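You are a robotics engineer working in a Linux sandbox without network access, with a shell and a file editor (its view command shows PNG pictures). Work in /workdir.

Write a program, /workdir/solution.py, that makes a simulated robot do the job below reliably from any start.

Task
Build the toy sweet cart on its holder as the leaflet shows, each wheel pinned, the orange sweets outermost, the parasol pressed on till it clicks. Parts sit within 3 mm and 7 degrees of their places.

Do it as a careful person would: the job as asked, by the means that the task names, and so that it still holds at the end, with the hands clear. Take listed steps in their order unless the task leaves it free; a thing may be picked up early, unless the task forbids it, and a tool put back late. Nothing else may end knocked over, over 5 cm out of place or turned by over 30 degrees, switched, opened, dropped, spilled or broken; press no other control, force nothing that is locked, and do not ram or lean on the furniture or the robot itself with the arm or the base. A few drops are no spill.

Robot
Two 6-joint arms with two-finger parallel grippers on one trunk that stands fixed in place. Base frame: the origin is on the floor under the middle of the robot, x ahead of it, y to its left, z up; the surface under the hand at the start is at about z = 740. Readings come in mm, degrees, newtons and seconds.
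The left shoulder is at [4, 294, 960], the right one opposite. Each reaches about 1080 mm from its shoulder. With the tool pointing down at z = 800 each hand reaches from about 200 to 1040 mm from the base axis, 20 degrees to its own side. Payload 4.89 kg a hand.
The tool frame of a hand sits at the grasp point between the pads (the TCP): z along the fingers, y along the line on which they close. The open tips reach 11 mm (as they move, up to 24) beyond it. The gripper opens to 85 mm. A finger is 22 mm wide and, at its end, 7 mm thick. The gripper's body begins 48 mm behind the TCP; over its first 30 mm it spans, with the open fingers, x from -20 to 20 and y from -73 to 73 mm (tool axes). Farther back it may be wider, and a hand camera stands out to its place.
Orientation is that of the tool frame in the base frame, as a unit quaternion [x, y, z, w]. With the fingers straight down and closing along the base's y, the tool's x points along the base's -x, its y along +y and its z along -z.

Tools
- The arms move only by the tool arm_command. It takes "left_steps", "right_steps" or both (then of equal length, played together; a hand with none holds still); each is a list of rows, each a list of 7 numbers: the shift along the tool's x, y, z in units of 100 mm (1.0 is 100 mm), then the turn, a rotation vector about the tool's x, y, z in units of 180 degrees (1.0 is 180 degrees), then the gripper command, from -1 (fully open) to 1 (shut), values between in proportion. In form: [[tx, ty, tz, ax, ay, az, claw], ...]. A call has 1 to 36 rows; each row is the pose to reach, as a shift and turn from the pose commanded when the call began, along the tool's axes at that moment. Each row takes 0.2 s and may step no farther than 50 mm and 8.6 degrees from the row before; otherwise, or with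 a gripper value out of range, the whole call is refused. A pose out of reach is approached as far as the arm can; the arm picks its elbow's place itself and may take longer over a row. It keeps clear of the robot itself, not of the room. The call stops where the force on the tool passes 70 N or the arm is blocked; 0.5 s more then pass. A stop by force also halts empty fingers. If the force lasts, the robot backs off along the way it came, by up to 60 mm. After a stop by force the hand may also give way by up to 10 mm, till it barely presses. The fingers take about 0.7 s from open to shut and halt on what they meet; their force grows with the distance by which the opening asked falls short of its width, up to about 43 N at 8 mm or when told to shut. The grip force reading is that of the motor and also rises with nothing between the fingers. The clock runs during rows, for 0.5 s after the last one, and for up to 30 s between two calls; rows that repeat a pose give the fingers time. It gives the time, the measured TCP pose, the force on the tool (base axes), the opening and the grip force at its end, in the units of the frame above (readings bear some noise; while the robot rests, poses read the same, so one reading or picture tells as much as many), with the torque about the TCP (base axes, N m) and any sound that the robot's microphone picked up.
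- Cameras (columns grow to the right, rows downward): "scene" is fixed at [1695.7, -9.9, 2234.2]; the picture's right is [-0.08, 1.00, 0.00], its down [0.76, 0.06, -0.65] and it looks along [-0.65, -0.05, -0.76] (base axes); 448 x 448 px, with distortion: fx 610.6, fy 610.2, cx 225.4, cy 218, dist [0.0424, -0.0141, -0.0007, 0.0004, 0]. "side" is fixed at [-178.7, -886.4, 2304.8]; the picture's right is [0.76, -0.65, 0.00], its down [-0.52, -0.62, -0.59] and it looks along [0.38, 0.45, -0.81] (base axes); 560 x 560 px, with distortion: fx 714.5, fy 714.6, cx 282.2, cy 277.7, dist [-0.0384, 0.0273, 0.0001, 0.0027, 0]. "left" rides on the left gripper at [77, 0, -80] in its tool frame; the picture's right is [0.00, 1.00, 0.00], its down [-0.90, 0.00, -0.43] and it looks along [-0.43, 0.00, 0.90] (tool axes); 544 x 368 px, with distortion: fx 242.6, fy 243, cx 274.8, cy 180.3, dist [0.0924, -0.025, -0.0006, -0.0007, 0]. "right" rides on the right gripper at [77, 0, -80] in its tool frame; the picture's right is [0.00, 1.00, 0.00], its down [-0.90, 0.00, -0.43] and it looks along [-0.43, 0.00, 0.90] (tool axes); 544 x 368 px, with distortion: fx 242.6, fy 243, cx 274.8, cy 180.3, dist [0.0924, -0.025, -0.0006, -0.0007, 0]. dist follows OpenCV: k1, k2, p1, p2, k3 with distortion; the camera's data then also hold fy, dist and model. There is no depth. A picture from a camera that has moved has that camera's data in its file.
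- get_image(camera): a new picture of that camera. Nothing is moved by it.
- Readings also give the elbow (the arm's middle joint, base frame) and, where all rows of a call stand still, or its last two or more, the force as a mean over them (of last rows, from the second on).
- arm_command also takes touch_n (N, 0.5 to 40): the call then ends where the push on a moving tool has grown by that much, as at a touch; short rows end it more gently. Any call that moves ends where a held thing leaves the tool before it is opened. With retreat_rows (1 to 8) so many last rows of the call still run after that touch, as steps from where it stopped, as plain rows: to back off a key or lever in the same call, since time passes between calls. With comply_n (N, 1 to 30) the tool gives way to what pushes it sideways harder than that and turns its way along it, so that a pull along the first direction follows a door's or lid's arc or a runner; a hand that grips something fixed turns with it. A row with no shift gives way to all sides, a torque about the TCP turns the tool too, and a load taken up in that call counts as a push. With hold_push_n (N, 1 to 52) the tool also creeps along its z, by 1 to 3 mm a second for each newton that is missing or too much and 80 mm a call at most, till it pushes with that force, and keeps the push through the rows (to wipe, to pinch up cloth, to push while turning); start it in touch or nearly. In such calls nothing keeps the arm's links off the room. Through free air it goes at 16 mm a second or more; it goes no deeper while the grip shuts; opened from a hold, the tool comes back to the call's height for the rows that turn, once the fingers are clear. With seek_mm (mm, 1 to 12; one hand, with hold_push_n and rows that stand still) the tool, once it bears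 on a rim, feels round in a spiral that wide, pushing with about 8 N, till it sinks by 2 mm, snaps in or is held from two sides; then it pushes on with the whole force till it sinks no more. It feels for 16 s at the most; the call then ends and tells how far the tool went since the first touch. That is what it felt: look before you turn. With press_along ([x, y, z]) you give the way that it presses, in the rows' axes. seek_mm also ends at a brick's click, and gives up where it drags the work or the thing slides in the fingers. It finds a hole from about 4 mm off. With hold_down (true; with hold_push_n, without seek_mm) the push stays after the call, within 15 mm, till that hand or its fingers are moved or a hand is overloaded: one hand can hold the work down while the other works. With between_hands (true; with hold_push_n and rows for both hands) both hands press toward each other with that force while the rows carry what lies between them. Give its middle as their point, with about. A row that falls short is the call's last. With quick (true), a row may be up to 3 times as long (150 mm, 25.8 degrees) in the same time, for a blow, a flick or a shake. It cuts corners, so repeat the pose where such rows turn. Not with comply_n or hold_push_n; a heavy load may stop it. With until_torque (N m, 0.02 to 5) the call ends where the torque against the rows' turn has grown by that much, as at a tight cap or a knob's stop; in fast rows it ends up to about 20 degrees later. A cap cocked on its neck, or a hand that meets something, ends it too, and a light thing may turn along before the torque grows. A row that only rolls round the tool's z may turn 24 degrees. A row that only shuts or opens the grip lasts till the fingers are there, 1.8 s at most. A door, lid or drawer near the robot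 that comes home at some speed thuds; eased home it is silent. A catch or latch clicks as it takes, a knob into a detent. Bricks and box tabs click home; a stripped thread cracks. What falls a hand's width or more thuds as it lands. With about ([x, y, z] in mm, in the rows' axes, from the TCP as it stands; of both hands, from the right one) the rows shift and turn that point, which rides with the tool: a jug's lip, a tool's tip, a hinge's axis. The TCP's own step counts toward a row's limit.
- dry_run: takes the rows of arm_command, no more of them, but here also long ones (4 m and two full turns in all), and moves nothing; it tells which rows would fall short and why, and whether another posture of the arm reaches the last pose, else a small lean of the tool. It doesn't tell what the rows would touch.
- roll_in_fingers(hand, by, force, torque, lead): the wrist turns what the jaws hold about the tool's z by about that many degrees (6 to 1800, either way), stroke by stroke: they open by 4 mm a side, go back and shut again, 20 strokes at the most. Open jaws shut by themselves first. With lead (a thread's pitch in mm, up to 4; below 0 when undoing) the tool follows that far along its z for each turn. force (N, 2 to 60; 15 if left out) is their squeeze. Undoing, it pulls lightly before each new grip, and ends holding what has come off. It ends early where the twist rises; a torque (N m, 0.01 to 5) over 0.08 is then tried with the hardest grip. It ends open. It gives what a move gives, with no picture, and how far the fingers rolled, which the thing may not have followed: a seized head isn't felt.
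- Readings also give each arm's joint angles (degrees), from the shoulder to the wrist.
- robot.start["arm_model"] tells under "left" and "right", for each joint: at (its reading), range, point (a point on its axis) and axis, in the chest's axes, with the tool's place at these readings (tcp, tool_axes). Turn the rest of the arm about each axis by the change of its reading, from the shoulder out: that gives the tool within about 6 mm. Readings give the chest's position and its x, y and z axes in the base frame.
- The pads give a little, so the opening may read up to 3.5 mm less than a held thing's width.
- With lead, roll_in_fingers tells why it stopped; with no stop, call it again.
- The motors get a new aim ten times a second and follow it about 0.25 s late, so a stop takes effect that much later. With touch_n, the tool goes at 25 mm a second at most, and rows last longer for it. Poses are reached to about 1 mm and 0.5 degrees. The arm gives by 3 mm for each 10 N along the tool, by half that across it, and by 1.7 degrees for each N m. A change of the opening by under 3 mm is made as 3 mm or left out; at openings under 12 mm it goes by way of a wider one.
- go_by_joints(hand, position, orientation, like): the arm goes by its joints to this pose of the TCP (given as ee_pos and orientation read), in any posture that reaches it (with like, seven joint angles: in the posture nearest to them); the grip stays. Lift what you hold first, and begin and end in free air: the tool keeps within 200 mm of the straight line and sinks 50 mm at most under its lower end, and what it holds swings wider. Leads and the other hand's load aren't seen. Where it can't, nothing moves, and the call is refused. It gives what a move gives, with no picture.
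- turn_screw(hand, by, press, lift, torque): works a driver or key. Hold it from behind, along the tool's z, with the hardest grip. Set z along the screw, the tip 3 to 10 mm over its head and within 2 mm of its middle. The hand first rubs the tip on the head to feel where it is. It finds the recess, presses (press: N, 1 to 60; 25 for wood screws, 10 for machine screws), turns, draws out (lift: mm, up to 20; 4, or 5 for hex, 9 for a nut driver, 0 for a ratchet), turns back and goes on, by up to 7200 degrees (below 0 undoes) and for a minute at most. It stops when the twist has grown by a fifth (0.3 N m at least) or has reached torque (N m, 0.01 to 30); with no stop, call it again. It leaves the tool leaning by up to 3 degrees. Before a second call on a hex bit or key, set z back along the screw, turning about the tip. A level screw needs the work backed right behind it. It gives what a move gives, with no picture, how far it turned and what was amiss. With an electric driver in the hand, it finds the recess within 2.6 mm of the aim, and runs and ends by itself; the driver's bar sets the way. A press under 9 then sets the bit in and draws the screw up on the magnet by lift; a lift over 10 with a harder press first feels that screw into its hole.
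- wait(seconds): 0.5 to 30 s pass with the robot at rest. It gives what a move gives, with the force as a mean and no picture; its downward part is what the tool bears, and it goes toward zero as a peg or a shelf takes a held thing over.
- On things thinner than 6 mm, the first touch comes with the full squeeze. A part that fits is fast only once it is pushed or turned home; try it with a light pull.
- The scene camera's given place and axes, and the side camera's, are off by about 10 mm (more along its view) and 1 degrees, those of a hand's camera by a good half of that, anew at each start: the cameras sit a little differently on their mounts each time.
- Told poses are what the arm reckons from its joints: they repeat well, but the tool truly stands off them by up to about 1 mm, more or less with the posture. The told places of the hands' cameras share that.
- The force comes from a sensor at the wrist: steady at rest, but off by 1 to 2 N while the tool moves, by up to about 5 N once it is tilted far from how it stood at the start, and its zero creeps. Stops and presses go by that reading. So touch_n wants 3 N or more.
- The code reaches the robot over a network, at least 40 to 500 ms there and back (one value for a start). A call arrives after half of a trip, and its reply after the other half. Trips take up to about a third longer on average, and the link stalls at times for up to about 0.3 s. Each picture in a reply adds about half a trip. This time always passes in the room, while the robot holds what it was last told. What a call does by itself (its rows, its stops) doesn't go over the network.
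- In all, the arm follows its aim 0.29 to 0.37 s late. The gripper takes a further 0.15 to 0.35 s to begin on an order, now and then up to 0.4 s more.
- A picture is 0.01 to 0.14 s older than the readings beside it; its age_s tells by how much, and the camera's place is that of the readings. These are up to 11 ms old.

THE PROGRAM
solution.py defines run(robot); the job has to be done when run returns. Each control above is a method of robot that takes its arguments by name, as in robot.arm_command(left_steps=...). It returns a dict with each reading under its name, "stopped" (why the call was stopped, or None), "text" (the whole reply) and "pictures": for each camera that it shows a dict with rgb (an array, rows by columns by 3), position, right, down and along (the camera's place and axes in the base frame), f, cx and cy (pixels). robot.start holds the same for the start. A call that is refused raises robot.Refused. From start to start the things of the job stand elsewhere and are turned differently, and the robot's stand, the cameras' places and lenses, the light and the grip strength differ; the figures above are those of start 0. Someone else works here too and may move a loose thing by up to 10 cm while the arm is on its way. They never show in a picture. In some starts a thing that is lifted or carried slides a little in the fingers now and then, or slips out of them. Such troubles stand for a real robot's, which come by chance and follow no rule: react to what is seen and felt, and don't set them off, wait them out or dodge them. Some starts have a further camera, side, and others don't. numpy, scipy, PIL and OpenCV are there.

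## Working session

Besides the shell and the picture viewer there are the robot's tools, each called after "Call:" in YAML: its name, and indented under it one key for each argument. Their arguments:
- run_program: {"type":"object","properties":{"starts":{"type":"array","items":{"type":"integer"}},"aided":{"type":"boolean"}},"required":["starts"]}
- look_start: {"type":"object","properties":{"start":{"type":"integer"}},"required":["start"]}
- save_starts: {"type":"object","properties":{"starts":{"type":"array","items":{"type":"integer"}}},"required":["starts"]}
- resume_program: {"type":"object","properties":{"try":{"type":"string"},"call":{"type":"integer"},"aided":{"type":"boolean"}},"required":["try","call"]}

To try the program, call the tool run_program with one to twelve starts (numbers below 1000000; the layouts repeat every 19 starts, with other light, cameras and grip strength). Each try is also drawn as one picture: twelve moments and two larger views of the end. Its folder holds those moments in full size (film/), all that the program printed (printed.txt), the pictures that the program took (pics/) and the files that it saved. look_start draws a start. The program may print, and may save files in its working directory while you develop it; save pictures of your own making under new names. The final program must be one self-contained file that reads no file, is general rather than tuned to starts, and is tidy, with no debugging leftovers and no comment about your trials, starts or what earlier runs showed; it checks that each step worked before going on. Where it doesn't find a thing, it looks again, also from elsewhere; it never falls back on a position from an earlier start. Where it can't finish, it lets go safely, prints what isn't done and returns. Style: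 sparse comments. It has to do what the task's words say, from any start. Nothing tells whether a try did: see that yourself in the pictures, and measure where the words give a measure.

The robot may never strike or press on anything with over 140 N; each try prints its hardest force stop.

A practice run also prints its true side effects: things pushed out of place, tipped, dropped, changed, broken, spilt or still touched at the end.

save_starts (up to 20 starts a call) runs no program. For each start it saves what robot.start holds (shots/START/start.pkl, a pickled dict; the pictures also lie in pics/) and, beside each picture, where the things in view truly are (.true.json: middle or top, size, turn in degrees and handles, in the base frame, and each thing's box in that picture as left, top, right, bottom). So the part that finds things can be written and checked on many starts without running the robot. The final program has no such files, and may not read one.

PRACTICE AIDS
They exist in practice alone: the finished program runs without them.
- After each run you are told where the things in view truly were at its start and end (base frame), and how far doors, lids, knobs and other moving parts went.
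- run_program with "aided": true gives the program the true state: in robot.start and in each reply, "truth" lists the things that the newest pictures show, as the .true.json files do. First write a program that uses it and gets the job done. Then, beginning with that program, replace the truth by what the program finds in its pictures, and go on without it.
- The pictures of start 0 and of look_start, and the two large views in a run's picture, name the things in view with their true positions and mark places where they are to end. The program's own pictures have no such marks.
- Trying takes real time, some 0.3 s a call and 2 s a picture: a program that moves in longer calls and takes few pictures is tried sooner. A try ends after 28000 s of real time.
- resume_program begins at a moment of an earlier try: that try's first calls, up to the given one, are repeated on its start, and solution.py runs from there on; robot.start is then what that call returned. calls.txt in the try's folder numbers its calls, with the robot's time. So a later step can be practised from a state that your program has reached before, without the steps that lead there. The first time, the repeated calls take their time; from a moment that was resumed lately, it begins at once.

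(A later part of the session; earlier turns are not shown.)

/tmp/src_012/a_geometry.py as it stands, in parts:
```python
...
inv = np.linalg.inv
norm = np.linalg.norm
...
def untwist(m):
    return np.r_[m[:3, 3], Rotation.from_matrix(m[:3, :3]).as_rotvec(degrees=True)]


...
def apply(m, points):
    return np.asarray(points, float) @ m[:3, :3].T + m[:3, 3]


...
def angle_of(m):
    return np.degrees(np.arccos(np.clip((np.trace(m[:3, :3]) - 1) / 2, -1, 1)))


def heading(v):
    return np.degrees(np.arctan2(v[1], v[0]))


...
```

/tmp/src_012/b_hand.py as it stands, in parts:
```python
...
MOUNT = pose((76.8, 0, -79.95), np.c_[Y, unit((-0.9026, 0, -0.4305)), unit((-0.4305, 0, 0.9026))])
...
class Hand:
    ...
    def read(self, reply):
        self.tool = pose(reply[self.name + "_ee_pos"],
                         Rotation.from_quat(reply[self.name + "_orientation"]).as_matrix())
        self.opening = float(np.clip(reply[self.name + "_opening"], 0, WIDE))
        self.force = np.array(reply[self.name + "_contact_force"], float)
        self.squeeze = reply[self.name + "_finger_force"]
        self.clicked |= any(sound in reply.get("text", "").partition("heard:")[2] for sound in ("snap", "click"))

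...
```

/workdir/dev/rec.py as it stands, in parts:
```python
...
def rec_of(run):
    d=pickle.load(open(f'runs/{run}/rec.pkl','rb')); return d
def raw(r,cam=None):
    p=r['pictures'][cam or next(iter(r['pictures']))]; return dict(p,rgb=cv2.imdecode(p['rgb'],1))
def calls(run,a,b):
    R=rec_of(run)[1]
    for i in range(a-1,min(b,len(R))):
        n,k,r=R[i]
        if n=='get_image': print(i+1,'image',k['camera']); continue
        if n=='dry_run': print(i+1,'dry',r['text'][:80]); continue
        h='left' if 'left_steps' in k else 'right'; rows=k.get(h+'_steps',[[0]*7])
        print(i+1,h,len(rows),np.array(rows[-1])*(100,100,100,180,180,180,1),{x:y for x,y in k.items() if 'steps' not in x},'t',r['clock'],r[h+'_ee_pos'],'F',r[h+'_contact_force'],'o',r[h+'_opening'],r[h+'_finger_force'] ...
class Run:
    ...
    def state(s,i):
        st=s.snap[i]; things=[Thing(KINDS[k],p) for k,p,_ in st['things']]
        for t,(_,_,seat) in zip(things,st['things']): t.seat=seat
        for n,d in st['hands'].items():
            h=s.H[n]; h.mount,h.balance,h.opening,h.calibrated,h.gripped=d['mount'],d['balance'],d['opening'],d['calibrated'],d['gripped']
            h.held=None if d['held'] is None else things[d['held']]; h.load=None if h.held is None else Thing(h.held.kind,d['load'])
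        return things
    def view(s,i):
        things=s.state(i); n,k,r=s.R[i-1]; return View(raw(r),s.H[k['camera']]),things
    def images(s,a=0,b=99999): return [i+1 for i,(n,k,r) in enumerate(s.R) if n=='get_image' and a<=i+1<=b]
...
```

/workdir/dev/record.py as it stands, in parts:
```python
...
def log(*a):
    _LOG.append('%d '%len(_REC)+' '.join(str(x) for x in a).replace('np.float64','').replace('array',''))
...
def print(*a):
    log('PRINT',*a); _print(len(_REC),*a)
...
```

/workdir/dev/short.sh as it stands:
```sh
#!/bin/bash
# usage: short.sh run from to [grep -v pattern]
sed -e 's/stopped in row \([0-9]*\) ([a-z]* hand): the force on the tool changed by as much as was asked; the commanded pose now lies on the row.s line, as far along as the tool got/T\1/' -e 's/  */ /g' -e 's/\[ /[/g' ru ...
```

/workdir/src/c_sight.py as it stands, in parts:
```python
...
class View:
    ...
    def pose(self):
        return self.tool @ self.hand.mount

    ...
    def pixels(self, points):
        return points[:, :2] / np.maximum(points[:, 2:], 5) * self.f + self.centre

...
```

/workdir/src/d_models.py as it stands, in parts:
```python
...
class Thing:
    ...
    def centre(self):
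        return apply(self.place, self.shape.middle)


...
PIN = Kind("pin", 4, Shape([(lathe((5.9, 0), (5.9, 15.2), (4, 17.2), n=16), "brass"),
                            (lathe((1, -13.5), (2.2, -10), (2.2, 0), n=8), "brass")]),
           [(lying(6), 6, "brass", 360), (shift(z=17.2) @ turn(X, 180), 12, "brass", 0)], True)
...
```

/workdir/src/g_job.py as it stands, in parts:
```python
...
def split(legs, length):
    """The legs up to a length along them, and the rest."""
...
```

```bash
cd /workdir; export OMP_NUM_THREADS=1; cat > /tmp/a.py <<'E'
exec(open('/workdir/dev/rec.py').read())
import re
for f in sorted(glob.glob('runs/01[0-3]*/log.txt')):
    L=open(f).read().split('\n'); run=f.split('/')[1]
    for i,l in enumerate(L):
        m=re.match(r'(\d+) take \[(.*)\] (\S+) (\d+)',l)
        if ' doubt ' in l or (m and (float(m.group(3))<.3 and int(m.group(4))>12 or norm(np.array(m.group(2).split(),float)[:3])>4)):
            mv=[x for x in L[:i] if ' MOVE ' in x]; fd=[x for x in L[i:] if ' found ' in x]
            print(run,l[:90],'|',len(mv),mv[-1][:60],'|',fd[0][:60] if fd else '')
E
python3 /tmp/a.py; cat > /tmp/b.py <<'E'
exec(open('/workdir/dev/rec.py').read())
for run,a,b in (('013_start38',655,660),('013_start40',161,166),('013_start41',251,256)):
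    calls(run,a,b); R=rec_of(run)[1]
    print([R[i][2].get('right_ft_torque') for i in range(a,b)])
E
python3 /tmp/b.py
```

```text
012_start28 60 take [0. 0. 0. 0. 0. 0.] 0.0 67 | 1 54 MOVE pin left aside [-82.  41.   6.] [-180.  140.    6.]  | 69 found pin [617.22  71.85 746.52] 1.1668810735305817
012_start28 60 doubt pin [643.35 120.89 746.26] 0.0 67 | 1 54 MOVE pin left aside [-82.  41.   6.] [-180.  140.    6.]  | 69 found pin [617.22  71.85 746.52] 1.1668810735305817
012_start31 65 take [-3.81  1.81  0.05  0.01  0.01  0.  ] 0.05 62 | 1 60 MOVE white sweet right aside [  46. -136.   23.] [   0. - | 73 found white sweet [ 722.09 -133.15  760.94] 1.20854733631
012_start31 65 doubt white sweet [ 770.63 -157.1   762.46] 0.0100315725231262 61 | 1 60 MOVE white sweet right aside [  46. -136.   23.] [   0. - | 73 found white sweet [ 722.09 -133.15  760.94] 1.20854733631
012_start34 268 take [0. 0. 0. 0. 0. 0.] 0.0 65 | 11 260 MOVE pin left seat [-182. -101.    6.] [-58.  85.  61.]  | 276 found pin [ 594.61 -150.76  745.4 ] 1.127873923462219
012_start34 268 doubt pin [ 542.94 -121.45  746.26] 0.0 65 | 11 260 MOVE pin left seat [-182. -101.    6.] [-58.  85.  61.]  | 276 found pin [ 594.61 -150.76  745.4 ] 1.127873923462219
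013_start44 406 take [0. 0. 0. 0. 0. 0.] 0.0 54 | 18 400 MOVE orange sweet right seat [-150. -122.   21.] [-64.   | 414 found orange sweet [425.01 -87.06 760.98] 0.961780578648
013_start44 406 doubt orange sweet [ 425.36 -142.97  761.19] 0.0 54 | 18 400 MOVE orange sweet right seat [-150. -122.   21.] [-64.   | 414 found orange sweet [425.01 -87.06 760.98] 0.961780578648
655 dry every row is in reach
656 right 6 [-66.48   0.09  54.93  -0.01  -0.04  -0.05   0.34] {} t 1228.2 [754.5, -221.4, 804.0] F [1.8, -1.0, -6.0] o 28.1 0.0  []
657 image right
658 right 8 [-0.01 -0.19 61.91  0.2  -0.04 -0.19  0.34] {'touch_n': 7} t 1231.7 [754.4, -172.2, 765.8] F [2.6, -0.7, -6.9] o 28.1 0.1  []
659 right 2 [-0.   0.   0.   0.   0.  -0.   0.8] {} t 1233.2 [754.4, -172.3, 765.8] F [2.6, -0.8, -6.6] o 8.0 0.1  []
660 right 2 [ 0.    0.    0.   -0.   -0.    0.    0.48] {} t 1234.8 [754.4, -172.3, 765.8] F [2.6, -0.7, -6.4] o 22.0 0.1  []
[[0.74, 0.19, 0.25], None, [0.83, 0.26, 0.34], [0.81, 0.26, 0.34], [0.76, 0.27, 0.35]]
161 dry every row is in reach
162 right 6 [-44.21   0.06  59.36   0.01   0.02  -0.01   0.34] {} t 343.6 [809.1, -210.7, 815.9] F [2.1, -0.7, 1.3] o 27.6 0.1  []
163 image right
164 right 8 [-0.74  0.34 61.8   0.76  0.03 -0.97  0.34] {'touch_n': 7} t 347.6 [794.5, -175.6, 767.0] F [1.9, -0.6, 1.2] o 27.6 0.0  []
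165 right 2 [-0.   0.   0.  -0.   0.  -0.   0.8] {} t 349.4 [794.9, -175.9, 766.7] F [2.0, -1.0, 0.9] o 9.6 0.0  []
166 right 2 [-0.    0.    0.   -0.    0.   -0.    0.48] {} t 351.1 [794.9, -175.9, 766.7] F [2.1, -0.8, 1.1] o 22.4 0.0  []
[[-0.05, 0.17, 0.17], None, [-0.05, 0.12, 0.14], [0.03, 0.15, 0.14], [0.0, 0.17, 0.16]]
251 dry every row is in reach
252 right 6 [-66.82   0.12  55.14  -0.02  -0.07   0.02   0.34] {} t 496.7 [473.3, 161.5, 803.7] F [0.2, -1.8, 0.8] o 27.6 0.1  []
253 image right
254 right 8 [-0.15 -0.1  62.11 -0.19 -0.08  0.13  0.34] {'touch_n': 7} t 500.4 [521.9, 161.3, 765.0] F [0.6, -2.2, 0.5] o 27.6 0.0  []
255 right 2 [ 0.   0.   0.   0.  -0.  -0.   0.8] {} t 501.9 [522.0, 161.2, 764.8] F [-0.4, -1.7, 0.2] o 7.5 0.0  []
256 right 2 [ 0.   -0.    0.   -0.   -0.   -0.    0.48] {} t 503.5 [521.9, 161.4, 765.9] F [0.0, -1.8, -0.2] o 22.4 0.2  []
[[0.22, 0.08, 0.17], None, [0.26, 0.08, 0.22], [0.21, -0.04, 0.16], [0.21, -0.05, 0.17]]
```

```bash
cd /workdir; export OMP_NUM_THREADS=1; cat > /tmp/b.py <<'E'
exec(open('/workdir/dev/rec.py').read())
for run,a,b in (('012_start28',58,70),('012_start34',266,277),('013_start38',658,669),('013_start40',164,174),('013_start41',254,264),('012_start37',215,228),('012_start37',302,315)):
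    r=Run(run); A=[t for t in r.state(a) if t.kind is PIN]; B=[t for t in r.state(b) if t.kind is PIN]
    for X_,Y_,n in ((A,B,'before'),(B,A,'after')):
        for t in X_:
            if min(norm(t.centre-u.centre) for u in Y_)>5: print(run,n,t.centre.round(),round(heading(t.place[:3,2])))
ims=[]
for run,i in (('013_start38',657),('013_start40',163),('013_start41',253)):
    r=Run(run); v,things=r.view(i); p=min((t for t in things if t.kind is PIN),key=lambda t:norm(t.centre-v.tool[:3,3]))
    uv=v.pixels(apply(inv(v.pose),[p.centre]))[0].astype(int); im=raw(r.R[i-1][2])['rgb']
    ims.append(cv2.resize(im[max(uv[1]-60,0):uv[1]+60,uv[0]-70:uv[0]+70],(420,360),interpolation=cv2.INTER_CUBIC))
cv2.imwrite('v/a.png',np.hstack(ims)[...,::-1])
E
python3 /tmp/b.py
```

```text
012_start28 before [643. 121. 746.] -11
012_start28 after [617.  72. 747.] -100
012_start34 before [ 543. -121.  746.] 180
012_start34 after [ 595. -151.  745.] 179
013_start38 before [ 754. -150.  747.] -90
013_start38 after [ 794. -101.  746.] -90
013_start40 before [ 789. -160.  746.] -67
013_start40 after [ 812. -118.  746.] -4
013_start41 before [544. 161. 746.] 179
013_start41 after [622.  99. 747.] 178
012_start37 before [805. 382. 746.] 69
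012_start37 after [804. 431. 747.] -85
012_start37 before [804. 432. 746.] -85
012_start37 after [800. 495. 746.] 73
```

View /workdir/v/a.png

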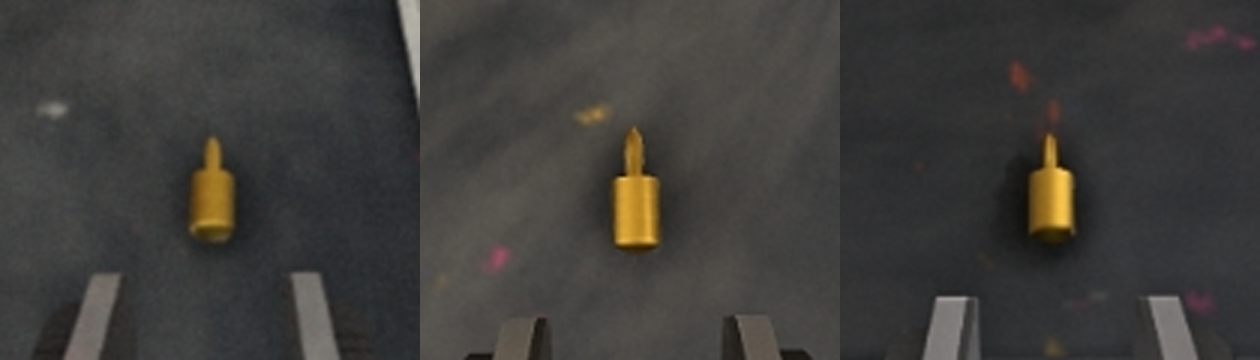

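```bash
cd /workdir; export OMP_NUM_THREADS=1; dev/short.sh 013_start38 225 275 "xxx" | cut -c1-170; dev/short.sh 013_start38 275 438 "chassis"  | cut -c1-100 | head -20; dev/short.sh 013_start38 761 1300 "chassis|load|line|take|grip|poke" | cut -c1-120 | grep -v "seated [^p]" | head -70;  cat dev/draw.py | head -40; cat > /tmp/b.py <<'E'
exec(open('/workdir/dev/rec.py').read())
r=Run('013_start38'); ims=[]
for i in r.images(244,269):
    v,things=r.view(i); c=apply(things[0].place,(58,-85.5,63)); uv=v.pixels(apply(inv(v.pose),[c]))[0].astype(int); im=np.pad(raw(r.R[i-1][2])['rgb'],((60,60),(60,60),(0,0)))
    im=cv2.resize(im[uv[1]+15:uv[1]+105,uv[0]+15:uv[0]+105],(315,315),interpolation=cv2.INTER_CUBIC); cv2.putText(im,str(i),(5,20),0,.7,(255,255,255),2); ims.append(im)
ims+=[ims[0]*0]*(8-len(ims))
cv2.imwrite('v/a.png',np.vstack([np.hstack(ims[:4]),np.hstack(ims[4:8])])[...,::-1])
E
python3 /tmp/b.py
```

```text
225 poke [0. -0. -0.] 11.45 [-0.8 0. 2.6] [-7.21 -0.05 -8.9 0.14 -0.02 0.05]
227 poke [-0. -1.4 -0. ] -1.25 [0. 0.6 2.5] [0.25 0.03 1.38 -0.27 -0.02 -0.15]
230 chassis [0.24 0.31 -0.2 -0.01 0.05 0.02] 0.79 338
230 seated pin [0.15 0.21 -1.14 -0.25 0.29 0. ] 0.42 41
237 chassis [-0.15 0.83 0. -0.08 0.05 -0.01] 0.86 662
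237 seated pin [-0.42 -0.17 0.3 0.22 -0.19 -0. ] 0.61 37
237 MOVE pin right seat [154. -95. 6.] [58. -85. 61.] 38 52
242 take [-0.1 -0.15 0.2 0.01 0.02 -0.05] 0.85 64
244 grip 12.2 16.5 [-0. 0.04 -0.54 -0.17 0.03 -0.15] [0. -2.9 -2.1]
248 load [-0.11 0.61 0.01 -0.1 0.03 0.23] 0.29 38 [0.16 0.23 0.3 0.34 0.16 0.27 0.32 0.48 0.27 0.17 0.23]
248 SLID pin [-0.25 1.04 1.81] 7.2846448697229045
250 load [-0.05 0.39 0. -0.09 -0.12 0.17] 0.47 37 [0.41 0.18 0.08 0.43 0.22 0.18 0.08 0.42 0.31 0.21 0.11]
250 chassis [-0.08 -0. 0.19 -0.06 0.04 0. ] 0.8 379
250 line [6.68 0.85 2.73 -0.24 -0.33 -0. ]
252 load [-0.22 0.25 -0. -0.1 -0.18 0.3 ] 0.44 37 [0.37 0.17 0.08 0.45 0.19 0.18 0.09 0.45 0.39 0.21 0.1 ]
252 chassis [-0.16 -0.09 -0. -0.05 0.05 -0.01] 0.83 378
252 line [7.14 -0.2 2.55 0.34 -0.21 -0. ]
254 load [-0.16 0.07 -0. -0.05 -0.2 0.19] 0.46 37 [0.35 0.17 0.09 0.46 0.17 0.15 0.09 0.48 0.39 0.23 0.11]
254 chassis [-0.15 0.16 -0.1 -0.05 0.05 0.01] 0.82 377
254 line [6.52 0.54 2.61 0.03 0.24 0. ]
257 poke [-0. 0. 0.] 14.89 [0.1 0.5 -0.1] [-10.64 -0.47 -10.42 -0.07 0.07 -0.03]
259 poke [-0.02 1.4 0. ] 1.39 [0.6 -1. 2.7] [-1.33 0.25 -0.65 0.11 -0.11 -0.02]
262 chassis [-0.33 0.12 -0.03 -0.13 -0.07 -0.02] 0.77 347
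262 seated pin [0.02 0.12 -0.01 -0.41 -0.02 -0. ] 0.21 42
269 chassis [-0.08 -0.48 0.13 0.08 -0.01 0.06] 0.87 637
269 seated pin [-0.36 -0.04 0.15 -0.88 0.23 0. ] 0.34 37
269 chassis [-0.58 0.1 -0.1 -0.02 -0.18 -0. ] 0.8 487
269 seated pin [0.23 -0.12 -0.01 0.29 0.53 -0. ] 0.26 44
269 chassis [-0.3 -0.01 -0.16 -0.04 -0.05 0.06] 0.83 509
269 seated pin [-0.14 -0.23 0.61 0.3 -0.22 0. ] 0.25 42
269 astray [-1.72 0.46 -2.06 -4.95 -23.04 -0.86] 0.26 129
269 PRINT The pin isn't in its seat.
275 chassis [-0.44 -0.08 -0.01 0. 0.09 0.09] 0.88 761
275 seated pin [0.02 0.02 0.01 -0. 0.01 0. ] 0.01 53
275 chassis [-0.2 -0.58 -0.12 0.07 0.02 0.08] 0.84 500
275 seated pin [0.24 0.08 -0.17 0.26 0.02 -0. ] 0.16 41
275 chassis [-0.15 -0.16 -0.27 -0.04 -0.05 0.03] 0.76 409
275 seated pin [0.01 0.01 -0.03 -0.01 0.01 -0. ] 0.01 27
275 chassis [-0.2 -0.58 -0.12 0.07 0.02 0.08] 0.84 500
275 seated pin [-0.16 0.37 0.48 -0.15 -0.18 0. ] 0.24 38
275 chassis [-0.44 -0.08 -0.01 0. 0.09 0.09] 0.88 761
275 seated pin [-0.2 0.64 -0.74 -0.57 -0.48 -0. ] 0.5 41
275 chassis [-0.15 -0.16 -0.27 -0.04 -0.05 0.03] 0.76 409
275 seated pin [-0.03 -0.09 -0.01 -0.18 0.13 -0. ] 0.32 39
275 chassis [-0.44 -0.08 -0.01 0. 0.09 0.09] 0.88 761
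275 seated pin [0.01 -0.01 0.02 0.01 0.02 0. ] 0.0 26
275 chassis [-0.2 -0.58 -0.12 0.07 0.02 0.08] 0.84 500
275 seated pin [-0. 0. 0.01 -0. -0. -0. ] 0.0 9
275 seated pin [0.02 0.02 0.01 -0. 0.01 0. ] 0.01 53
275 seated pin [0.24 0.08 -0.17 0.26 0.02 -0. ] 0.16 41
275 seated pin [0.01 0.01 -0.03 -0.01 0.01 -0. ] 0.01 27
275 seated pin [-0.16 0.37 0.48 -0.15 -0.18 0. ] 0.24 38
275 seated pin [-0.2 0.64 -0.74 -0.57 -0.48 -0. ] 0.5 41
275 seated pin [-0.03 -0.09 -0.01 -0.18 0.13 -0. ] 0.32 39
275 seated pin [0.01 -0.01 0.02 0.01 0.02 0. ] 0.0 26
275 seated pin [-0. 0. 0.01 -0. -0. -0. ] 0.0 9
284 seated pin [0.02 0.02 0.01 -0. 0.01 0. ] 0.01 53
284 seated pin [0.02 0.1 0.05 -0.03 -0. 0. ] 0.0 50
284 seated pin [0.24 0.08 -0.17 0.26 0.02 -0. ] 0.16 41
284 seated pin [-0.16 0.37 0.48 -0.15 -0.18 0. ] 0.24 38
284 seated pin [-0.2 0.64 -0.74 -0.57 -0.48 -0. ] 0.5 41
284 seated pin [-0.03 -0.09 -0.01 -0.18 0.13 -0. ] 0.32 39
284 seated pin [0. -0. 0. 0. 0. 0.] 0.0 23
284 seated pin [0.01 -0.01 0.02 0.01 0.02 0. ] 0.0 26
284 seated pin [0.37 -0.58 -0.01 0.37 0.23 -0. ] 0.06 20
310 seated pin [0. -0.08 -0.02 0.09 0.01 -0. ] 0.02 31
310 seated pin [-0.28 0.65 0.41 -0.76 -0.27 0. ] 0.07 29
310 seated pin [0.03 -0.38 0.93 0.47 0.03 0. ] 0.18 12
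761 down [-1.14 -1.02 0.36 -0.03 0.03 0.94] 0.87 67
787 seated pin [0.03 0.1 0.01 -0.08 0.02 0. ] 0.03 31
787 seated pin [-0.36 0.62 0.24 -0.77 -0.45 0. ] 0.07 29
787 seated pin [-0. -0.26 0.65 0.32 -0.01 0. ] 0.11 12
787 seated pin [0.6 -0.54 -0.11 0.48 -0.79 -0. ] 0.46 25
787 seated pin [0.3 -0.07 0.1 -0.27 0.2 -0. ] 0.24 32
787 seated pin [0.2 0.35 0.49 -0.25 0.1 -0. ] 0.39 22
787 seated pin [-0.28 -0.41 0.59 0.58 -0.29 -0. ] 0.2 25
787 seated pin [0. 0. 0. 0. 0. 0.] 0.0 15
787 seated pin [-0.07 0.11 -0.31 -0.17 -0.2 0. ] 0.16 24
801 seated pin [0.27 -0.57 -0.77 0.35 -0.16 -0. ] 0.2 47
801 seated pin [-0.02 -0. -0.13 0.01 -0.01 -0. ] 0.0 42
801 seated pin [0.03 0. 0.05 0. 0.02 0. ] 0.0 35
801 seated pin [-0.02 -0.36 -0.36 0.62 -0.19 -0. ] 0.32 46
801 seated pin [0.12 -0.26 0.25 -0.04 -0.42 0.01] 0.73 27
801 seated pin [0.23 -0.45 0.06 -0.53 -0.24 -0.01] 0.33 44
801 seated pin [-0.86 0.51 -0.25 -0.06 0.54 -0. ] 0.2 50
801 seated pin [-0. 0. 0. 0. -0. -0.] 0.0 39
801 seated pin [-0.28 -0.41 0.59 0.58 -0.29 -0. ] 0.2 25
817 seated pin [0.27 -0.57 -0.77 0.35 -0.16 -0. ] 0.2 47
817 seated pin [-0.04 0.55 0.11 -0.91 -0.04 0. ] 0.07 37
817 seated pin [-0.63 -0.06 0.5 0.02 -0.66 0. ] 0.24 37
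817 seated pin [0.48 0.47 -0.52 -0.97 0.86 0. ] 0.26 48
817 seated pin [-0.02 -0.36 -0.36 0.62 -0.19 -0. ] 0.32 46
817 seated pin [-0.07 0.02 -0.17 -0.39 -0.41 -0. ] 0.54 34
817 seated pin [-0.86 0.51 -0.25 -0.06 0.54 -0. ] 0.2 50
817 seated pin [0.01 -0.06 -0.02 -0. -0.01 0. ] 0.0 39
817 seated pin [0.61 0.33 -0.38 -0.23 0.53 -0. ] 0.15 37
837 seated pin [0.27 -0.57 -0.77 0.35 -0.16 -0. ] 0.2 47
837 seated pin [-0.04 0.55 0.11 -0.91 -0.04 0. ] 0.07 37
837 seated pin [-0.63 -0.06 0.5 0.02 -0.66 0. ] 0.24 37
837 seated pin [0.25 -0.42 -0.02 -0.6 -0.47 -0. ] 0.25 55
837 seated pin [0.48 0.47 -0.52 -0.97 0.86 0. ] 0.26 48
837 seated pin [-0.02 -0.36 -0.36 0.62 -0.19 -0. ] 0.32 46
837 seated pin [-0.86 0.51 -0.25 -0.06 0.54 -0. ] 0.2 50
837 seated pin [0.01 -0.06 -0.02 -0. -0.01 0. ] 0.0 39
837 seated pin [0.61 0.33 -0.38 -0.23 0.53 -0. ] 0.15 37
837 MOVE pin left seat [178. 318. 6.] [58. 86. 61.] 52 38
857 seated pin [0.36 -0.11 -0.98 0.03 0.35 0. ] 0.48 43
883 seated pin [0.03 -0. -0.03 0.02 0.04 -0. ] 0.02 31
883 seated pin [-0.85 0.92 -0.03 -1.16 -1.04 0. ] 0.12 30
883 seated pin [-0.01 -0.35 0.89 0.42 -0.03 0. ] 0.17 12
883 seated pin [0.23 -0.66 -0.09 0.41 -0.88 0. ] 0.41 25
883 seated pin [0.26 0.46 0.72 -0.6 1.11 -0. ] 0.25 33
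883 seated pin [-0.21 0.31 0.55 -0.53 -0.1 0. ] 0.47 22
897 seated pin [0.26 -0.64 -0.91 0.52 -0.14 -0. ] 0.18 47
897 seated pin [-0. -0.03 -0.04 0.02 0.01 -0. ] 0.02 42
897 seated pin [0.14 -0. 0.24 0. 0.09 0. ] 0.0 35
897 seated pin [-0.07 -0.4 -0.3 1.05 -0.56 0. ] 0.39 46
897 seated pin [0.12 -0.5 0.01 -0.03 -0.04 0.01] 0.4 48
897 seated pin [0.29 0.24 -0.61 -0.57 0.38 0. ] 0.75 27
913 seated pin [0.26 -0.64 -0.91 0.52 -0.14 -0. ] 0.18 47
913 seated pin [-0.11 0.33 0.06 -0.57 -0.15 -0. ] 0.05 38
913 seated pin [-0.63 -0.16 0.07 0.14 -0.59 0. ] 0.18 37
913 seated pin [0.56 0.61 -0.4 -0.56 0.54 -0. ] 0.31 48
913 seated pin [-0.07 -0.4 -0.3 1.05 -0.56 0. ] 0.39 46
913 seated pin [0.12 -0.5 0.01 -0.03 -0.04 0.01] 0.4 48
933 seated pin [0.26 -0.64 -0.91 0.52 -0.14 -0. ] 0.18 47
933 seated pin [-0.11 0.33 0.06 -0.57 -0.15 -0. ] 0.05 38
933 seated pin [-0.63 -0.16 0.07 0.14 -0.59 0. ] 0.18 37
933 seated pin [0.22 -0.33 -0.08 -0.31 -0.71 -0. ] 0.26 55
933 seated pin [0.56 0.61 -0.4 -0.56 0.54 -0. ] 0.31 48
933 seated pin [-0.07 -0.4 -0.3 1.05 -0.56 0. ] 0.39 46
933 MOVE pin right aside [220. -31. 6.] [180. -80. 6.] 0 0
950 down [-0.22 -0.1 0.2 0.03 0.02 0.28] 0.84 68
977 seated pin [0.02 0.06 0. -0.1 0.03 -0. ] 0.02 31
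977 seated pin [-0.09 0.18 0.1 -0.15 -0.03 -0. ] 0.04 29
977 seated pin [0.04 -0.12 0.27 0.14 0.04 -0. ] 0.04 12
977 seated pin [-0.1 -0.58 -0.04 0.18 -0.11 0. ] 0.5 25
977 seated pin [0.01 0.28 0.36 -0.47 0.3 -0. ] 0.26 32
def picture_of(view,sc=1):
    im=np.clip(view.rgb*62,0,255).astype(np.uint8); im[~view.free]//=2
    return cv2.resize(im,None,fx=sc,fy=sc,interpolation=cv2.INTER_CUBIC)
def draw(view,things,sc=1,im=None,col=(0,255,255),others=None):
    if im is None: im=picture_of(view,sc)
    for t in things:
        oth=[o for o in (things if others is None else others) if o is not t]
        e=view.edges(t.shape,t.place,1,view.hiders(t.shape,t.place,oth),spacing=3/sc)
        if e is None: continue
        uv=((view.pixels(apply(inv(view.pose),e[0]))+.5)*sc).astype(int)
        im[uv[:,1],uv[:,0]]=col
    return im
def crop(view,things,centre,half,size=300,others=None):
    q=apply(inv(view.pose),centre); c=view.pixels(q[None])[0]; w=half/q[2]*view.f; sc=size/2/w
    A=np.array([[sc,0,size/2-c[0]*sc],[0,sc,size/2-c[1]*sc]]); im=cv2.warpAffine(picture_of(view),A,(size,size),flags=cv2.INTER_CUBIC)
    for t in things:
        oth=[o for o in (things if others is None else others) if o is not t]
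        e=view.edges(t.shape,t.place,1,view.hiders(t.shape,t.place,oth),spacing=5/sc)
        if e is None: continue
        for p in view.pixels(apply(inv(view.pose),e[0]))@A[:,:2].T+A[:,2]:
            if (p>0).all() and (p<size-1).all(): im[int(p[1]+.5),int(p[0]+.5)]=(0,255,255)
    return im
def label(im,text):
    cv2.putText(im,str(text),(4,16),cv2.FONT_HERSHEY_SIMPLEX,.5,(255,255,0),1); return im
def sheet(ims,cols,out='v/a.png'):
    ims=list(ims); ims+=[np.zeros_like(ims[0])]*(-len(ims)%cols)
    cv2.imwrite(out,np.vstack([np.hstack(ims[i:i+cols]) for i in range(0,len(ims),cols)])[...,::-1])
```

View /workdir/v/a.png

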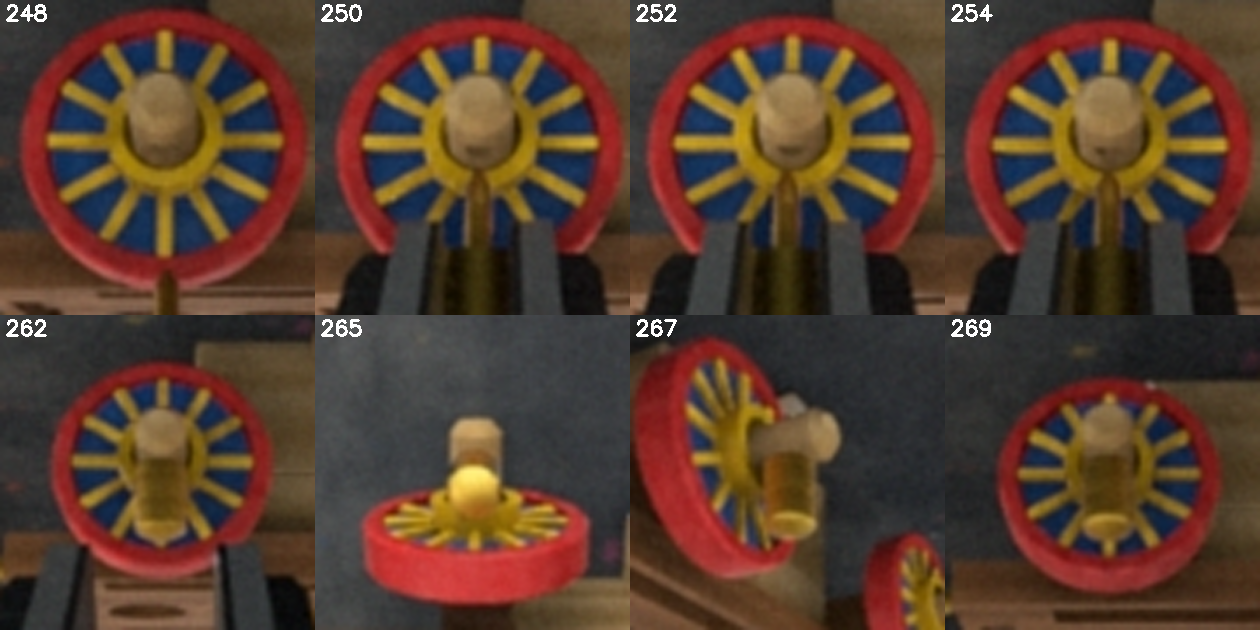

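```bash
cd /workdir; export OMP_NUM_THREADS=1; cat > /tmp/b.py <<'E'
exec(open('/workdir/dev/rec.py').read())
calls('013_start38',246,261); calls('013_start38',447,451)
E
python3 /tmp/b.py | cut -c1-220; cat > /tmp/rp.py <<'E'
import sys,os,pickle,cv2,numpy as np,traceback
from scipy.spatial.transform import Rotation
np.set_printoptions(suppress=True,precision=2,linewidth=200)
run_=sys.argv[1]; os.chdir('/workdir')
src=open(f'runs/{run_}/solution.py').read().split('import pickle as _pk')[0]+'\ndef log(*a): pass\n'
S,R=pickle.load(open(f'runs/{run_}/rec.pkl','rb'))
def un(r): return dict(r,pictures={k:dict(p,rgb=cv2.imdecode(p['rgb'],1)) for k,p in r['pictures'].items()})
class Rb:
    class Refused(Exception): pass
    start=un(S); i=0
    def __getattr__(s,name):
        def call(**k):
            if Rb.i==int(sys.argv[2]):
                rows=np.array(next(v for kk,v in k.items() if 'steps' in kk)); print(rows[:8]*(100,100,100,180,180,180,1))
                Q=Rotation.from_rotvec(rows[:,3:6]*np.pi); print(np.degrees((Q[:-1].inv()*Q[1:]).magnitude()), np.linalg.norm(np.diff(rows[:,:3],axis=0),axis=1)*100)
                traceback.print_stack(); os._exit(0)
            n,kk,r=R[Rb.i]; Rb.i+=1; assert n==name,(Rb.i,n,name); return un(r)
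        return call
g={}; exec(src,g); g['run'](Rb())
E
python3 /tmp/rp.py 013_start46 189 2>&1 | tail -40
```

```text
246 right 20 [  73.11  -58.65   57.4   -15.93  -51.85 -128.41    0.8 ] {} t 482.5 [632.9, -176.9, 890.3] F [2.5, -1.1, -5.3] o 12.2 16.4  []
247 right 3 [27.86  0.07 21.79 -0.1   0.05 -0.05  0.8 ] {} t 483.8 [632.1, -177.5, 854.9] F [2.2, -1.6, -5.3] o 12.2 16.4  []
248 image right
249 right 4 [10.32 -0.49 10.46  0.02  7.34 -0.08  0.8 ] {'touch_n': 6} t 485.5 [633.0, -175.6, 840.2] F [1.7, -1.5, -5.0] o 12.2 16.4  []
250 image right
251 right 2 [-0.27 -0.36  0.02 -0.15  0.23 -0.1   0.8 ] {'touch_n': 5} t 486.8 [633.9, -175.0, 840.4] F [1.7, -0.7, -5.0] o 12.2 16.3  []
252 image right
253 right 2 [ 0.33  0.43  0.16  0.11  0.1  -0.14  0.8 ] {'touch_n': 5} t 488.1 [632.7, -175.4, 840.5] F [1.9, -1.7, -5.4] o 12.2 17.4  []
254 image right
255 right 2 [-0.12  0.    0.39 -0.03 -0.07  0.07  0.8 ] {'touch_n': 5} t 489.4 [633.4, -174.2, 839.5] F [1.5, -1.4, -5.1] o 12.2 17.1  []
256 right 6 [ 0.76  0.17  0.41  0.02 -0.08  0.01  0.8 ] {'touch_n': 12} t 491.4 [633.4, -174.2, 839.6] F [1.4, -1.5, -5.2] o 12.2 16.5  []
257 right 11 [17.11  0.19 17.13  0.02 -0.08  0.01  0.8 ] {'touch_n': 5} t 492.9 [633.4, -174.6, 834.9] F [1.6, -0.9, -5.2] o 12.2 16.5 stopped in row 5 (right hand): the force on the tool changed []
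258 right 6 [-3.66  0.46 -2.16  0.07 -0.07  0.03  0.8 ] {'touch_n': 12} t 494.8 [632.8, -173.5, 839.4] F [2.3, -0.8, -5.6] o 12.2 16.2  []
259 right 11 [16.9  -0.01 17.24 -0.01 -0.04 -0.01  0.8 ] {'touch_n': 5} t 497.5 [632.7, -174.4, 821.4] F [2.1, -2.4, -2.4] o 12.2 16.3 stopped in row 10 (right hand): the force on the tool change []
260 right 2 [-0.    0.   -0.   -0.   -0.    0.    0.53] {} t 499.0 [632.5, -173.3, 820.6] F [2.2, -1.0, -4.4] o 19.8 0.1  []
261 right 6 [  8.01  -0.03 -61.48  -0.    -0.     0.     0.53] {} t 500.9 [632.6, -222.1, 859.2] F [2.7, -1.0, -5.3] o 19.8 0.0  []
447 right 24 [ 116.93 -211.04   91.68   -4.99  -86.68  -40.2     0.8 ] {} t 843.7 [633.5, -177.0, 889.2] F [1.9, -1.4, -5.6] o 12.2 16.4  []
448 right 3 [27.55  0.24 21.57 -0.01  0.09 -0.06  0.8 ] {} t 845.0 [633.5, -176.9, 853.7] F [2.7, -1.7, -5.5] o 12.2 15.8  []
449 image right
450 right 5 [12.33 -0.5   9.87  0.25  0.31 -0.25  0.8 ] {'touch_n': 6} t 846.6 [634.0, -176.8, 848.6] F [2.1, 0.5, -3.3] o 12.2 17.2 stopped in row 4 (right hand): the force on the tool changed []
451 right 4 [-32.58  -0.05 -25.55  -0.     0.     0.     0.8 ] {} t 848.2 [633.6, -176.3, 888.5] F [2.6, -1.8, -5.7] o 12.2 16.7  []
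  File "/tmp/rp.py", line 19, in <module>
    g={}; exec(src,g); g['run'](Rb())
  File "<string>", line 2066, in run
  File "<string>", line 2054, in build
  File "<string>", line 2004, in carry_out
  File "<string>", line 1939, in mount
  File "<string>", line 1841, in bring
  File "<string>", line 1565, in go
  File "<string>", line 1584, in travel
  File "<string>", line 371, in follow
  File "<string>", line 354, in command
  File "/tmp/rp.py", line 16, in call
    traceback.print_stack(); os._exit(0)
```

```bash
cd /workdir; export OMP_NUM_THREADS=1; python3 /tmp/rp.py 013_start46 189 2>/dev/null | head -14; python3 -u /tmp/rp.py 013_start46 189 2>/dev/null | head -14; cat > /tmp/b.py <<'E'
exec(open('/workdir/dev/rec.py').read())
r=Run('013_start38')
for i in (248,250,252):
    v,th=r.view(i); h=r.H['right']; rep=r.R[i-2][2]
    print(i,v.tool[:3,3],rep['right_ee_pos'],angle_of(inv(v.tool)@pose(rotation=Rotation.from_quat(rep['right_orientation']).as_matrix())))
    r.state(i+1); print(h.load.place, np.round(h.load.place[:3,:3].T@h.load.place[:3,:3],4), (v.tool@h.load.place)[:3,3]-th[0].place[:3,3])
E
python3 /tmp/b.py
```

```text
The orange sweet: no free way.
[[ 14.16  30.67 -23.62   0.    -0.    -1.     0.8 ]
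 [ 28.32  61.34 -47.24   0.    -0.    -1.45   0.8 ]
 [ 42.48  92.01 -70.86   0.    -0.    -1.18   0.8 ]
 [ 56.64 122.68 -94.48  -0.7    0.15  -1.19   0.8 ]
 [ 46.84 131.52 -86.83  -1.37  -0.29   7.83   0.8 ]
 [ 37.05 140.36 -79.17  -2.78  -0.4   15.63   0.8 ]
 [ 27.25 149.2  -71.52  -4.21  -0.32  23.38   0.8 ]
 [ 17.46 158.04 -63.87  -5.67  -0.04  31.11   0.8 ]]
[0.45 0.26 0.72 9.06 7.92 7.89 7.87 7.85 7.83 7.82 7.81 7.81 7.8  7.81 7.81 7.82 7.83 7.84 7.86 7.87 7.89 7.9  7.92 0.93 0.23 0.34 0.81 0.  ] [41.22 41.22 41.22 15.25 15.25 15.25 15.25 15.25 15.25 15.25 15.25 15.25 15.25 15.25 15.25 15.25 15.25 15.25 15.25 15.25 15.25 15.25 15.25 41.23 41.23 41.23 41.23  0.  ]
248 [ 631.94 -169.95  852.84] [632.1, -177.5, 854.9] 0.03481934856098147
[[ 0.71  0.   -0.7  -0.51]
 [-0.   -1.    0.    0.26]
 [-0.7   0.   -0.71 27.28]
 [ 0.    0.    0.    1.  ]] [[ 1.  0. -0.]
 [ 0.  1. -0.]
 [-0. -0.  1.]] [ 57.15 -78.05  96.26]
250 [ 632.4  -168.47  837.59] [633.0, -175.6, 840.2] 0.12406502932902559
[[ 0.71  0.   -0.7  -0.58]
 [-0.   -1.   -0.    0.68]
 [-0.7   0.01 -0.71 27.24]
 [ 0.    0.    0.    1.  ]] [[ 1.  0. -0.]
 [ 0.  1. -0.]
 [-0. -0.  1.]] [ 57.16 -78.78  78.44]
252 [ 633.37 -168.07  837.44] [633.9, -175.0, 840.4] 0.0857728711465008
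[[ 0.71  0.   -0.7  -0.72]
 [-0.   -1.   -0.    0.56]
 [-0.7   0.01 -0.71 27.15]
 [ 0.    0.    0.    1.  ]] [[ 1.  0. -0.]
 [ 0.  1. -0.]
 [-0. -0.  1.]] [ 58.1  -78.41  78.41]
```

```bash
cd /workdir; export OMP_NUM_THREADS=1; cat > /tmp/b.py <<'E'
exec(open('/workdir/dev/rec.py').read())
for f in sorted(glob.glob('runs/01[23]*/rec.pkl')):
    S,R=pickle.load(open(f,'rb')); last={}; out=[]
    for i,(n,k,r) in enumerate(R):
        if 'left_ee_pos' in r: last=r
        if n=='get_image':
            c=k['camera']; p=r['pictures'][c]; T=pose(last[c+'_ee_pos'],Rotation.from_quat(last[c+'_orientation']).as_matrix())
            u,_,v=np.linalg.svd(np.c_[p['right'],p['down'],p['along']]); d=untwist(inv(T)@pose(p['position'],u@v)@inv(MOUNT))
            if norm(d[:3])>1.2: out.append((i+1,c[0],d[:3].round(1).tolist()))
    print(f.split('/')[1],len(out),out[:6])
print(r.keys() if n=='get_image' else [x[2].keys() for x in R if x[0]=='get_image'][0])
E
python3 /tmp/b.py
```

```text
012_start19 0 []
012_start20 0 []
012_start25 0 []
012_start27 2 [(319, 'r', [-0.1, 1.2, 0.4]), (564, 'r', [0.5, 1.4, 0.0])]
012_start28 0 []
012_start29 0 []
012_start31 0 []
012_start33 1 [(251, 'l', [0.9, 0.4, 0.8])]
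012_start34 0 []
012_start35 0 []
012_start37 1 [(335, 'l', [0.4, -1.1, 0.5])]
012_start45 3 [(23, 'l', [1.4, -0.5, 0.3]), (238, 'l', [0.8, 0.9, -0.0]), (319, 'l', [1.1, -0.7, -0.2])]
013_start38 327 [(30, 'r', [-2.9, -0.1, 7.3]), (32, 'r', [-2.7, 0.0, 7.3]), (34, 'r', [-2.9, -0.4, 7.4]), (36, 'r', [-2.8, -0.3, 7.4]), (38, 'r', [-3.9, -0.6, 7.4]), (40, 'r', [-3.1, -0.2, 7.5])]
013_start39 0 []
013_start40 0 []
013_start41 0 []
013_start42 0 []
013_start43 0 []
013_start44 1 [(263, 'r', [1.1, -0.4, 0.0])]
013_start46 1 [(48, 'r', [0.4, -1.0, 0.6])]
dict_keys(['stopped', 'text', 'taken', 'pictures'])
```

```bash
cd /workdir; export OMP_NUM_THREADS=1; cat > /tmp/b.py <<'E'
exec(open('/workdir/dev/rec.py').read())
def told(S,c):
    p=S['pictures'][c]; T=pose(S[c+'_ee_pos'],Rotation.from_quat(S[c+'_orientation']).as_matrix())
    u,_,v=np.linalg.svd(np.c_[p['right'],p['down'],p['along']]); return untwist(inv(T)@pose(p['position'],u@v)@inv(MOUNT)).round(2), round(p['f'])
for f in sorted(glob.glob('runs/013*/rec.pkl')):
    S,R=pickle.load(open(f,'rb')); print(f.split('/')[1],told(S,'left'),told(S,'right'))
S,R=pickle.load(open('runs/013_start38/rec.pkl','rb')); print(S['pictures']['right'].keys(), {k:v for k,v in S['pictures']['right'].items() if k!='rgb'})
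last=S
for i,(n,k,r) in enumerate(R[:60]):
    if 'left_ee_pos' in r: last=r
    if n=='get_image' and k['camera']=='right': print(i+1,told(dict(last,pictures=r['pictures']),'right'))
print(S['arm_model']['right']['tcp'],S['arm_model']['left']['tcp'])
E
python3 /tmp/b.py; grep -E " cal " runs/013_start38/log.txt; ls shots | wc -l
```

```text
013_start38 (array([ 0.74,  0.38,  0.18,  0.01,  0.03, -0.07]), 243) (array([-3.01, -0.31,  7.44,  0.01, -0.01, -0.07]), 243)
013_start39 (array([-0.62,  0.11, -0.06, -0.06,  0.03,  0.06]), 243) (array([-0.2 ,  0.32, -0.05,  0.02,  0.  , -0.03]), 243)
013_start40 (array([ 0.82,  0.2 , -0.33,  0.07,  0.01, -0.  ]), 243) (array([ 0.5 , -0.29,  0.35,  0.03, -0.04,  0.03]), 243)
013_start41 (array([ 0.12,  0.43, -0.13, -0.01,  0.09,  0.06]), 243) (array([0.06, 0.37, 0.12, 0.1 , 0.09, 0.04]), 243)
013_start42 (array([-0.42,  0.2 , -0.07,  0.03, -0.02,  0.04]), 243) (array([-0.04,  0.34,  0.11,  0.07,  0.04, -0.03]), 243)
013_start43 (array([ 0.41, -0.62, -0.24,  0.05, -0.06,  0.12]), 243) (array([ 0.06, -0.28,  0.01,  0.03, -0.1 ,  0.11]), 243)
013_start44 (array([ 0.59,  0.03,  0.05, -0.05, -0.08,  0.03]), 243) (array([ 0.09, -0.4 , -0.05, -0.09, -0.04, -0.  ]), 243)
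013_start46 (array([-0.6 ,  0.07, -0.14,  0.07, -0.07,  0.03]), 243) (array([-0.05,  0.3 , -0.  ,  0.02, -0.04,  0.01]), 243)
dict_keys(['position', 'right', 'down', 'along', 'f', 'cx', 'cy', 'fy', 'dist', 'model', 'age_s', 'rgb']) {'position': array([ 422.9, -330.1, 1182.9]), 'right': array([-0.,  1., -0.]), 'down': array([0.9 , 0.  , 0.43]), 'along': array([ 0.43,  0.  , -0.9 ]), 'f': 242.6, 'cx': 274.8, 'cy': 180.3, 'fy': 243.0, 'dist': array([ 0.09, -0.03, -0.  , -0.  ,  0.  ]), 'model': 'radial', 'age_s': 0.123}
30 (array([-2.87, -0.13,  7.28, -0.11,  0.06,  0.03]), 243)
32 (array([-2.73,  0.02,  7.34,  0.06, -0.12, -0.04]), 243)
34 (array([-2.95, -0.45,  7.39,  0.04,  0.1 , -0.03]), 243)
36 (array([-2.77, -0.33,  7.38,  0.03,  0.02, -0.11]), 243)
38 (array([-3.86, -0.55,  7.41,  0.  ,  0.02, -0.03]), 243)
40 (array([-3.09, -0.21,  7.51, -0.02,  0.02, -0.06]), 243)
42 (array([-2.88, -0.07,  7.14,  0.1 ,  0.01, -0.05]), 243)
44 (array([-2.73,  0.1 ,  7.46, -0.05, -0.03, -0.03]), 243)
46 (array([-3.06,  0.37,  7.34,  0.01,  0.08, -0.03]), 243)
48 (array([-3.6 ,  0.62,  7.46, -0.04,  0.07, -0.02]), 243)
50 (array([-3.19,  0.36,  7.56, -0.02,  0.01, -0.03]), 243)
52 (array([-3.  , -0.12,  7.35,  0.01,  0.07,  0.01]), 243)
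54 (array([-2.99,  0.58,  7.26, -0.  ,  0.08,  0.03]), 243)
[496.8, -329.9, 150.4] [551.3, 100.3, 155.4]
21 cal (([ 1.52, -1.97, 10.37, -0.25, -0.15, -0.18,  4.38,  0.85,  0.11, -0.06,  0.02,  0.07]), (0.39306294730506713), (1.5743213610793125), 7) [574.18 -70.05 740.11]
48 cal (([  4.09,   6.45, -21.88,  -0.12,   0.24,   0.09,   0.39,   0.  ,   0.25,   0.03,   0.  ,   0.13]), (0.3407592121207794), (0.9911774145885344), 7) [574.57 -70.05 740.25]
19
```

Call:
save_starts:
  starts: [19,20,21,22,23,24,25,26,27,28,29,30,31,32,33,34,35,36,37,38]

```text
shots/19: start.pkl, pics/000_scene.true.json, pics/000_right.true.json, pics/000_left.true.json, pics/000_side.true.json
shots/20: start.pkl, pics/000_scene.true.json, pics/000_right.true.json, pics/000_left.true.json, pics/000_side.true.json
shots/21: start.pkl, pics/000_scene.true.json, pics/000_right.true.json, pics/000_left.true.json, pics/000_side.true.json
shots/22: start.pkl, pics/000_scene.true.json, pics/000_right.true.json, pics/000_left.true.json, pics/000_side.true.json
shots/23: start.pkl, pics/000_scene.true.json, pics/000_right.true.json, pics/000_left.true.json, pics/000_side.true.json
shots/24: start.pkl, pics/000_scene.true.json, pics/000_right.true.json, pics/000_left.true.json, pics/000_side.true.json
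shots/25: start.pkl, pics/000_scene.true.json, pics/000_right.true.json, pics/000_left.true.json, pics/000_side.true.json
shots/26: start.pkl, pics/000_scene.true.json, pics/000_right.true.json, pics/000_left.true.json, pics/000_side.true.json
shots/27: start.pkl, pics/000_scene.true.json, pics/000_right.true.json, pics/000_left.true.json, pics/000_side.true.json
shots/28: start.pkl, pics/000_scene.true.json, pics/000_right.true.json, pics/000_left.true.json, pics/000_side.true.json
shots/29: start.pkl, pics/000_scene.true.json, pics/000_right.true.json, pics/000_left.true.json, pics/000_side.true.json
shots/30: start.pkl, pics/000_scene.true.json, pics/000_right.true.json, pics/000_left.true.json, pics/000_side.true.json
shots/31: start.pkl, pics/000_scene.true.json, pics/000_right.true.json, pics/000_left.true.json, pics/000_side.true.json
shots/32: start.pkl, pics/000_scene.true.json, pics/000_right.true.json, pics/000_left.true.json, pics/000_side.true.json
shots/33: start.pkl, pics/000_scene.true.json, pics/000_right.true.json, pics/000_left.true.json, pics/000_side.true.json
shots/34: start.pkl, pics/000_scene.true.json, pics/000_right.true.json, pics/000_left.true.json, pics/000_side.true.json
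shots/35: start.pkl, pics/000_scene.true.json, pics/000_right.true.json, pics/000_left.true.json, pics/000_side.true.json
shots/36: start.pkl, pics/000_scene.true.json, pics/000_right.true.json, pics/000_left.true.json, pics/000_side.true.json
shots/37: start.pkl, pics/000_scene.true.json, pics/000_right.true.json, pics/000_left.true.json, pics/000_side.true.json
shots/38: start.pkl, pics/000_scene.true.json, pics/000_right.true.json, pics/000_left.true.json, pics/000_side.true.json
```

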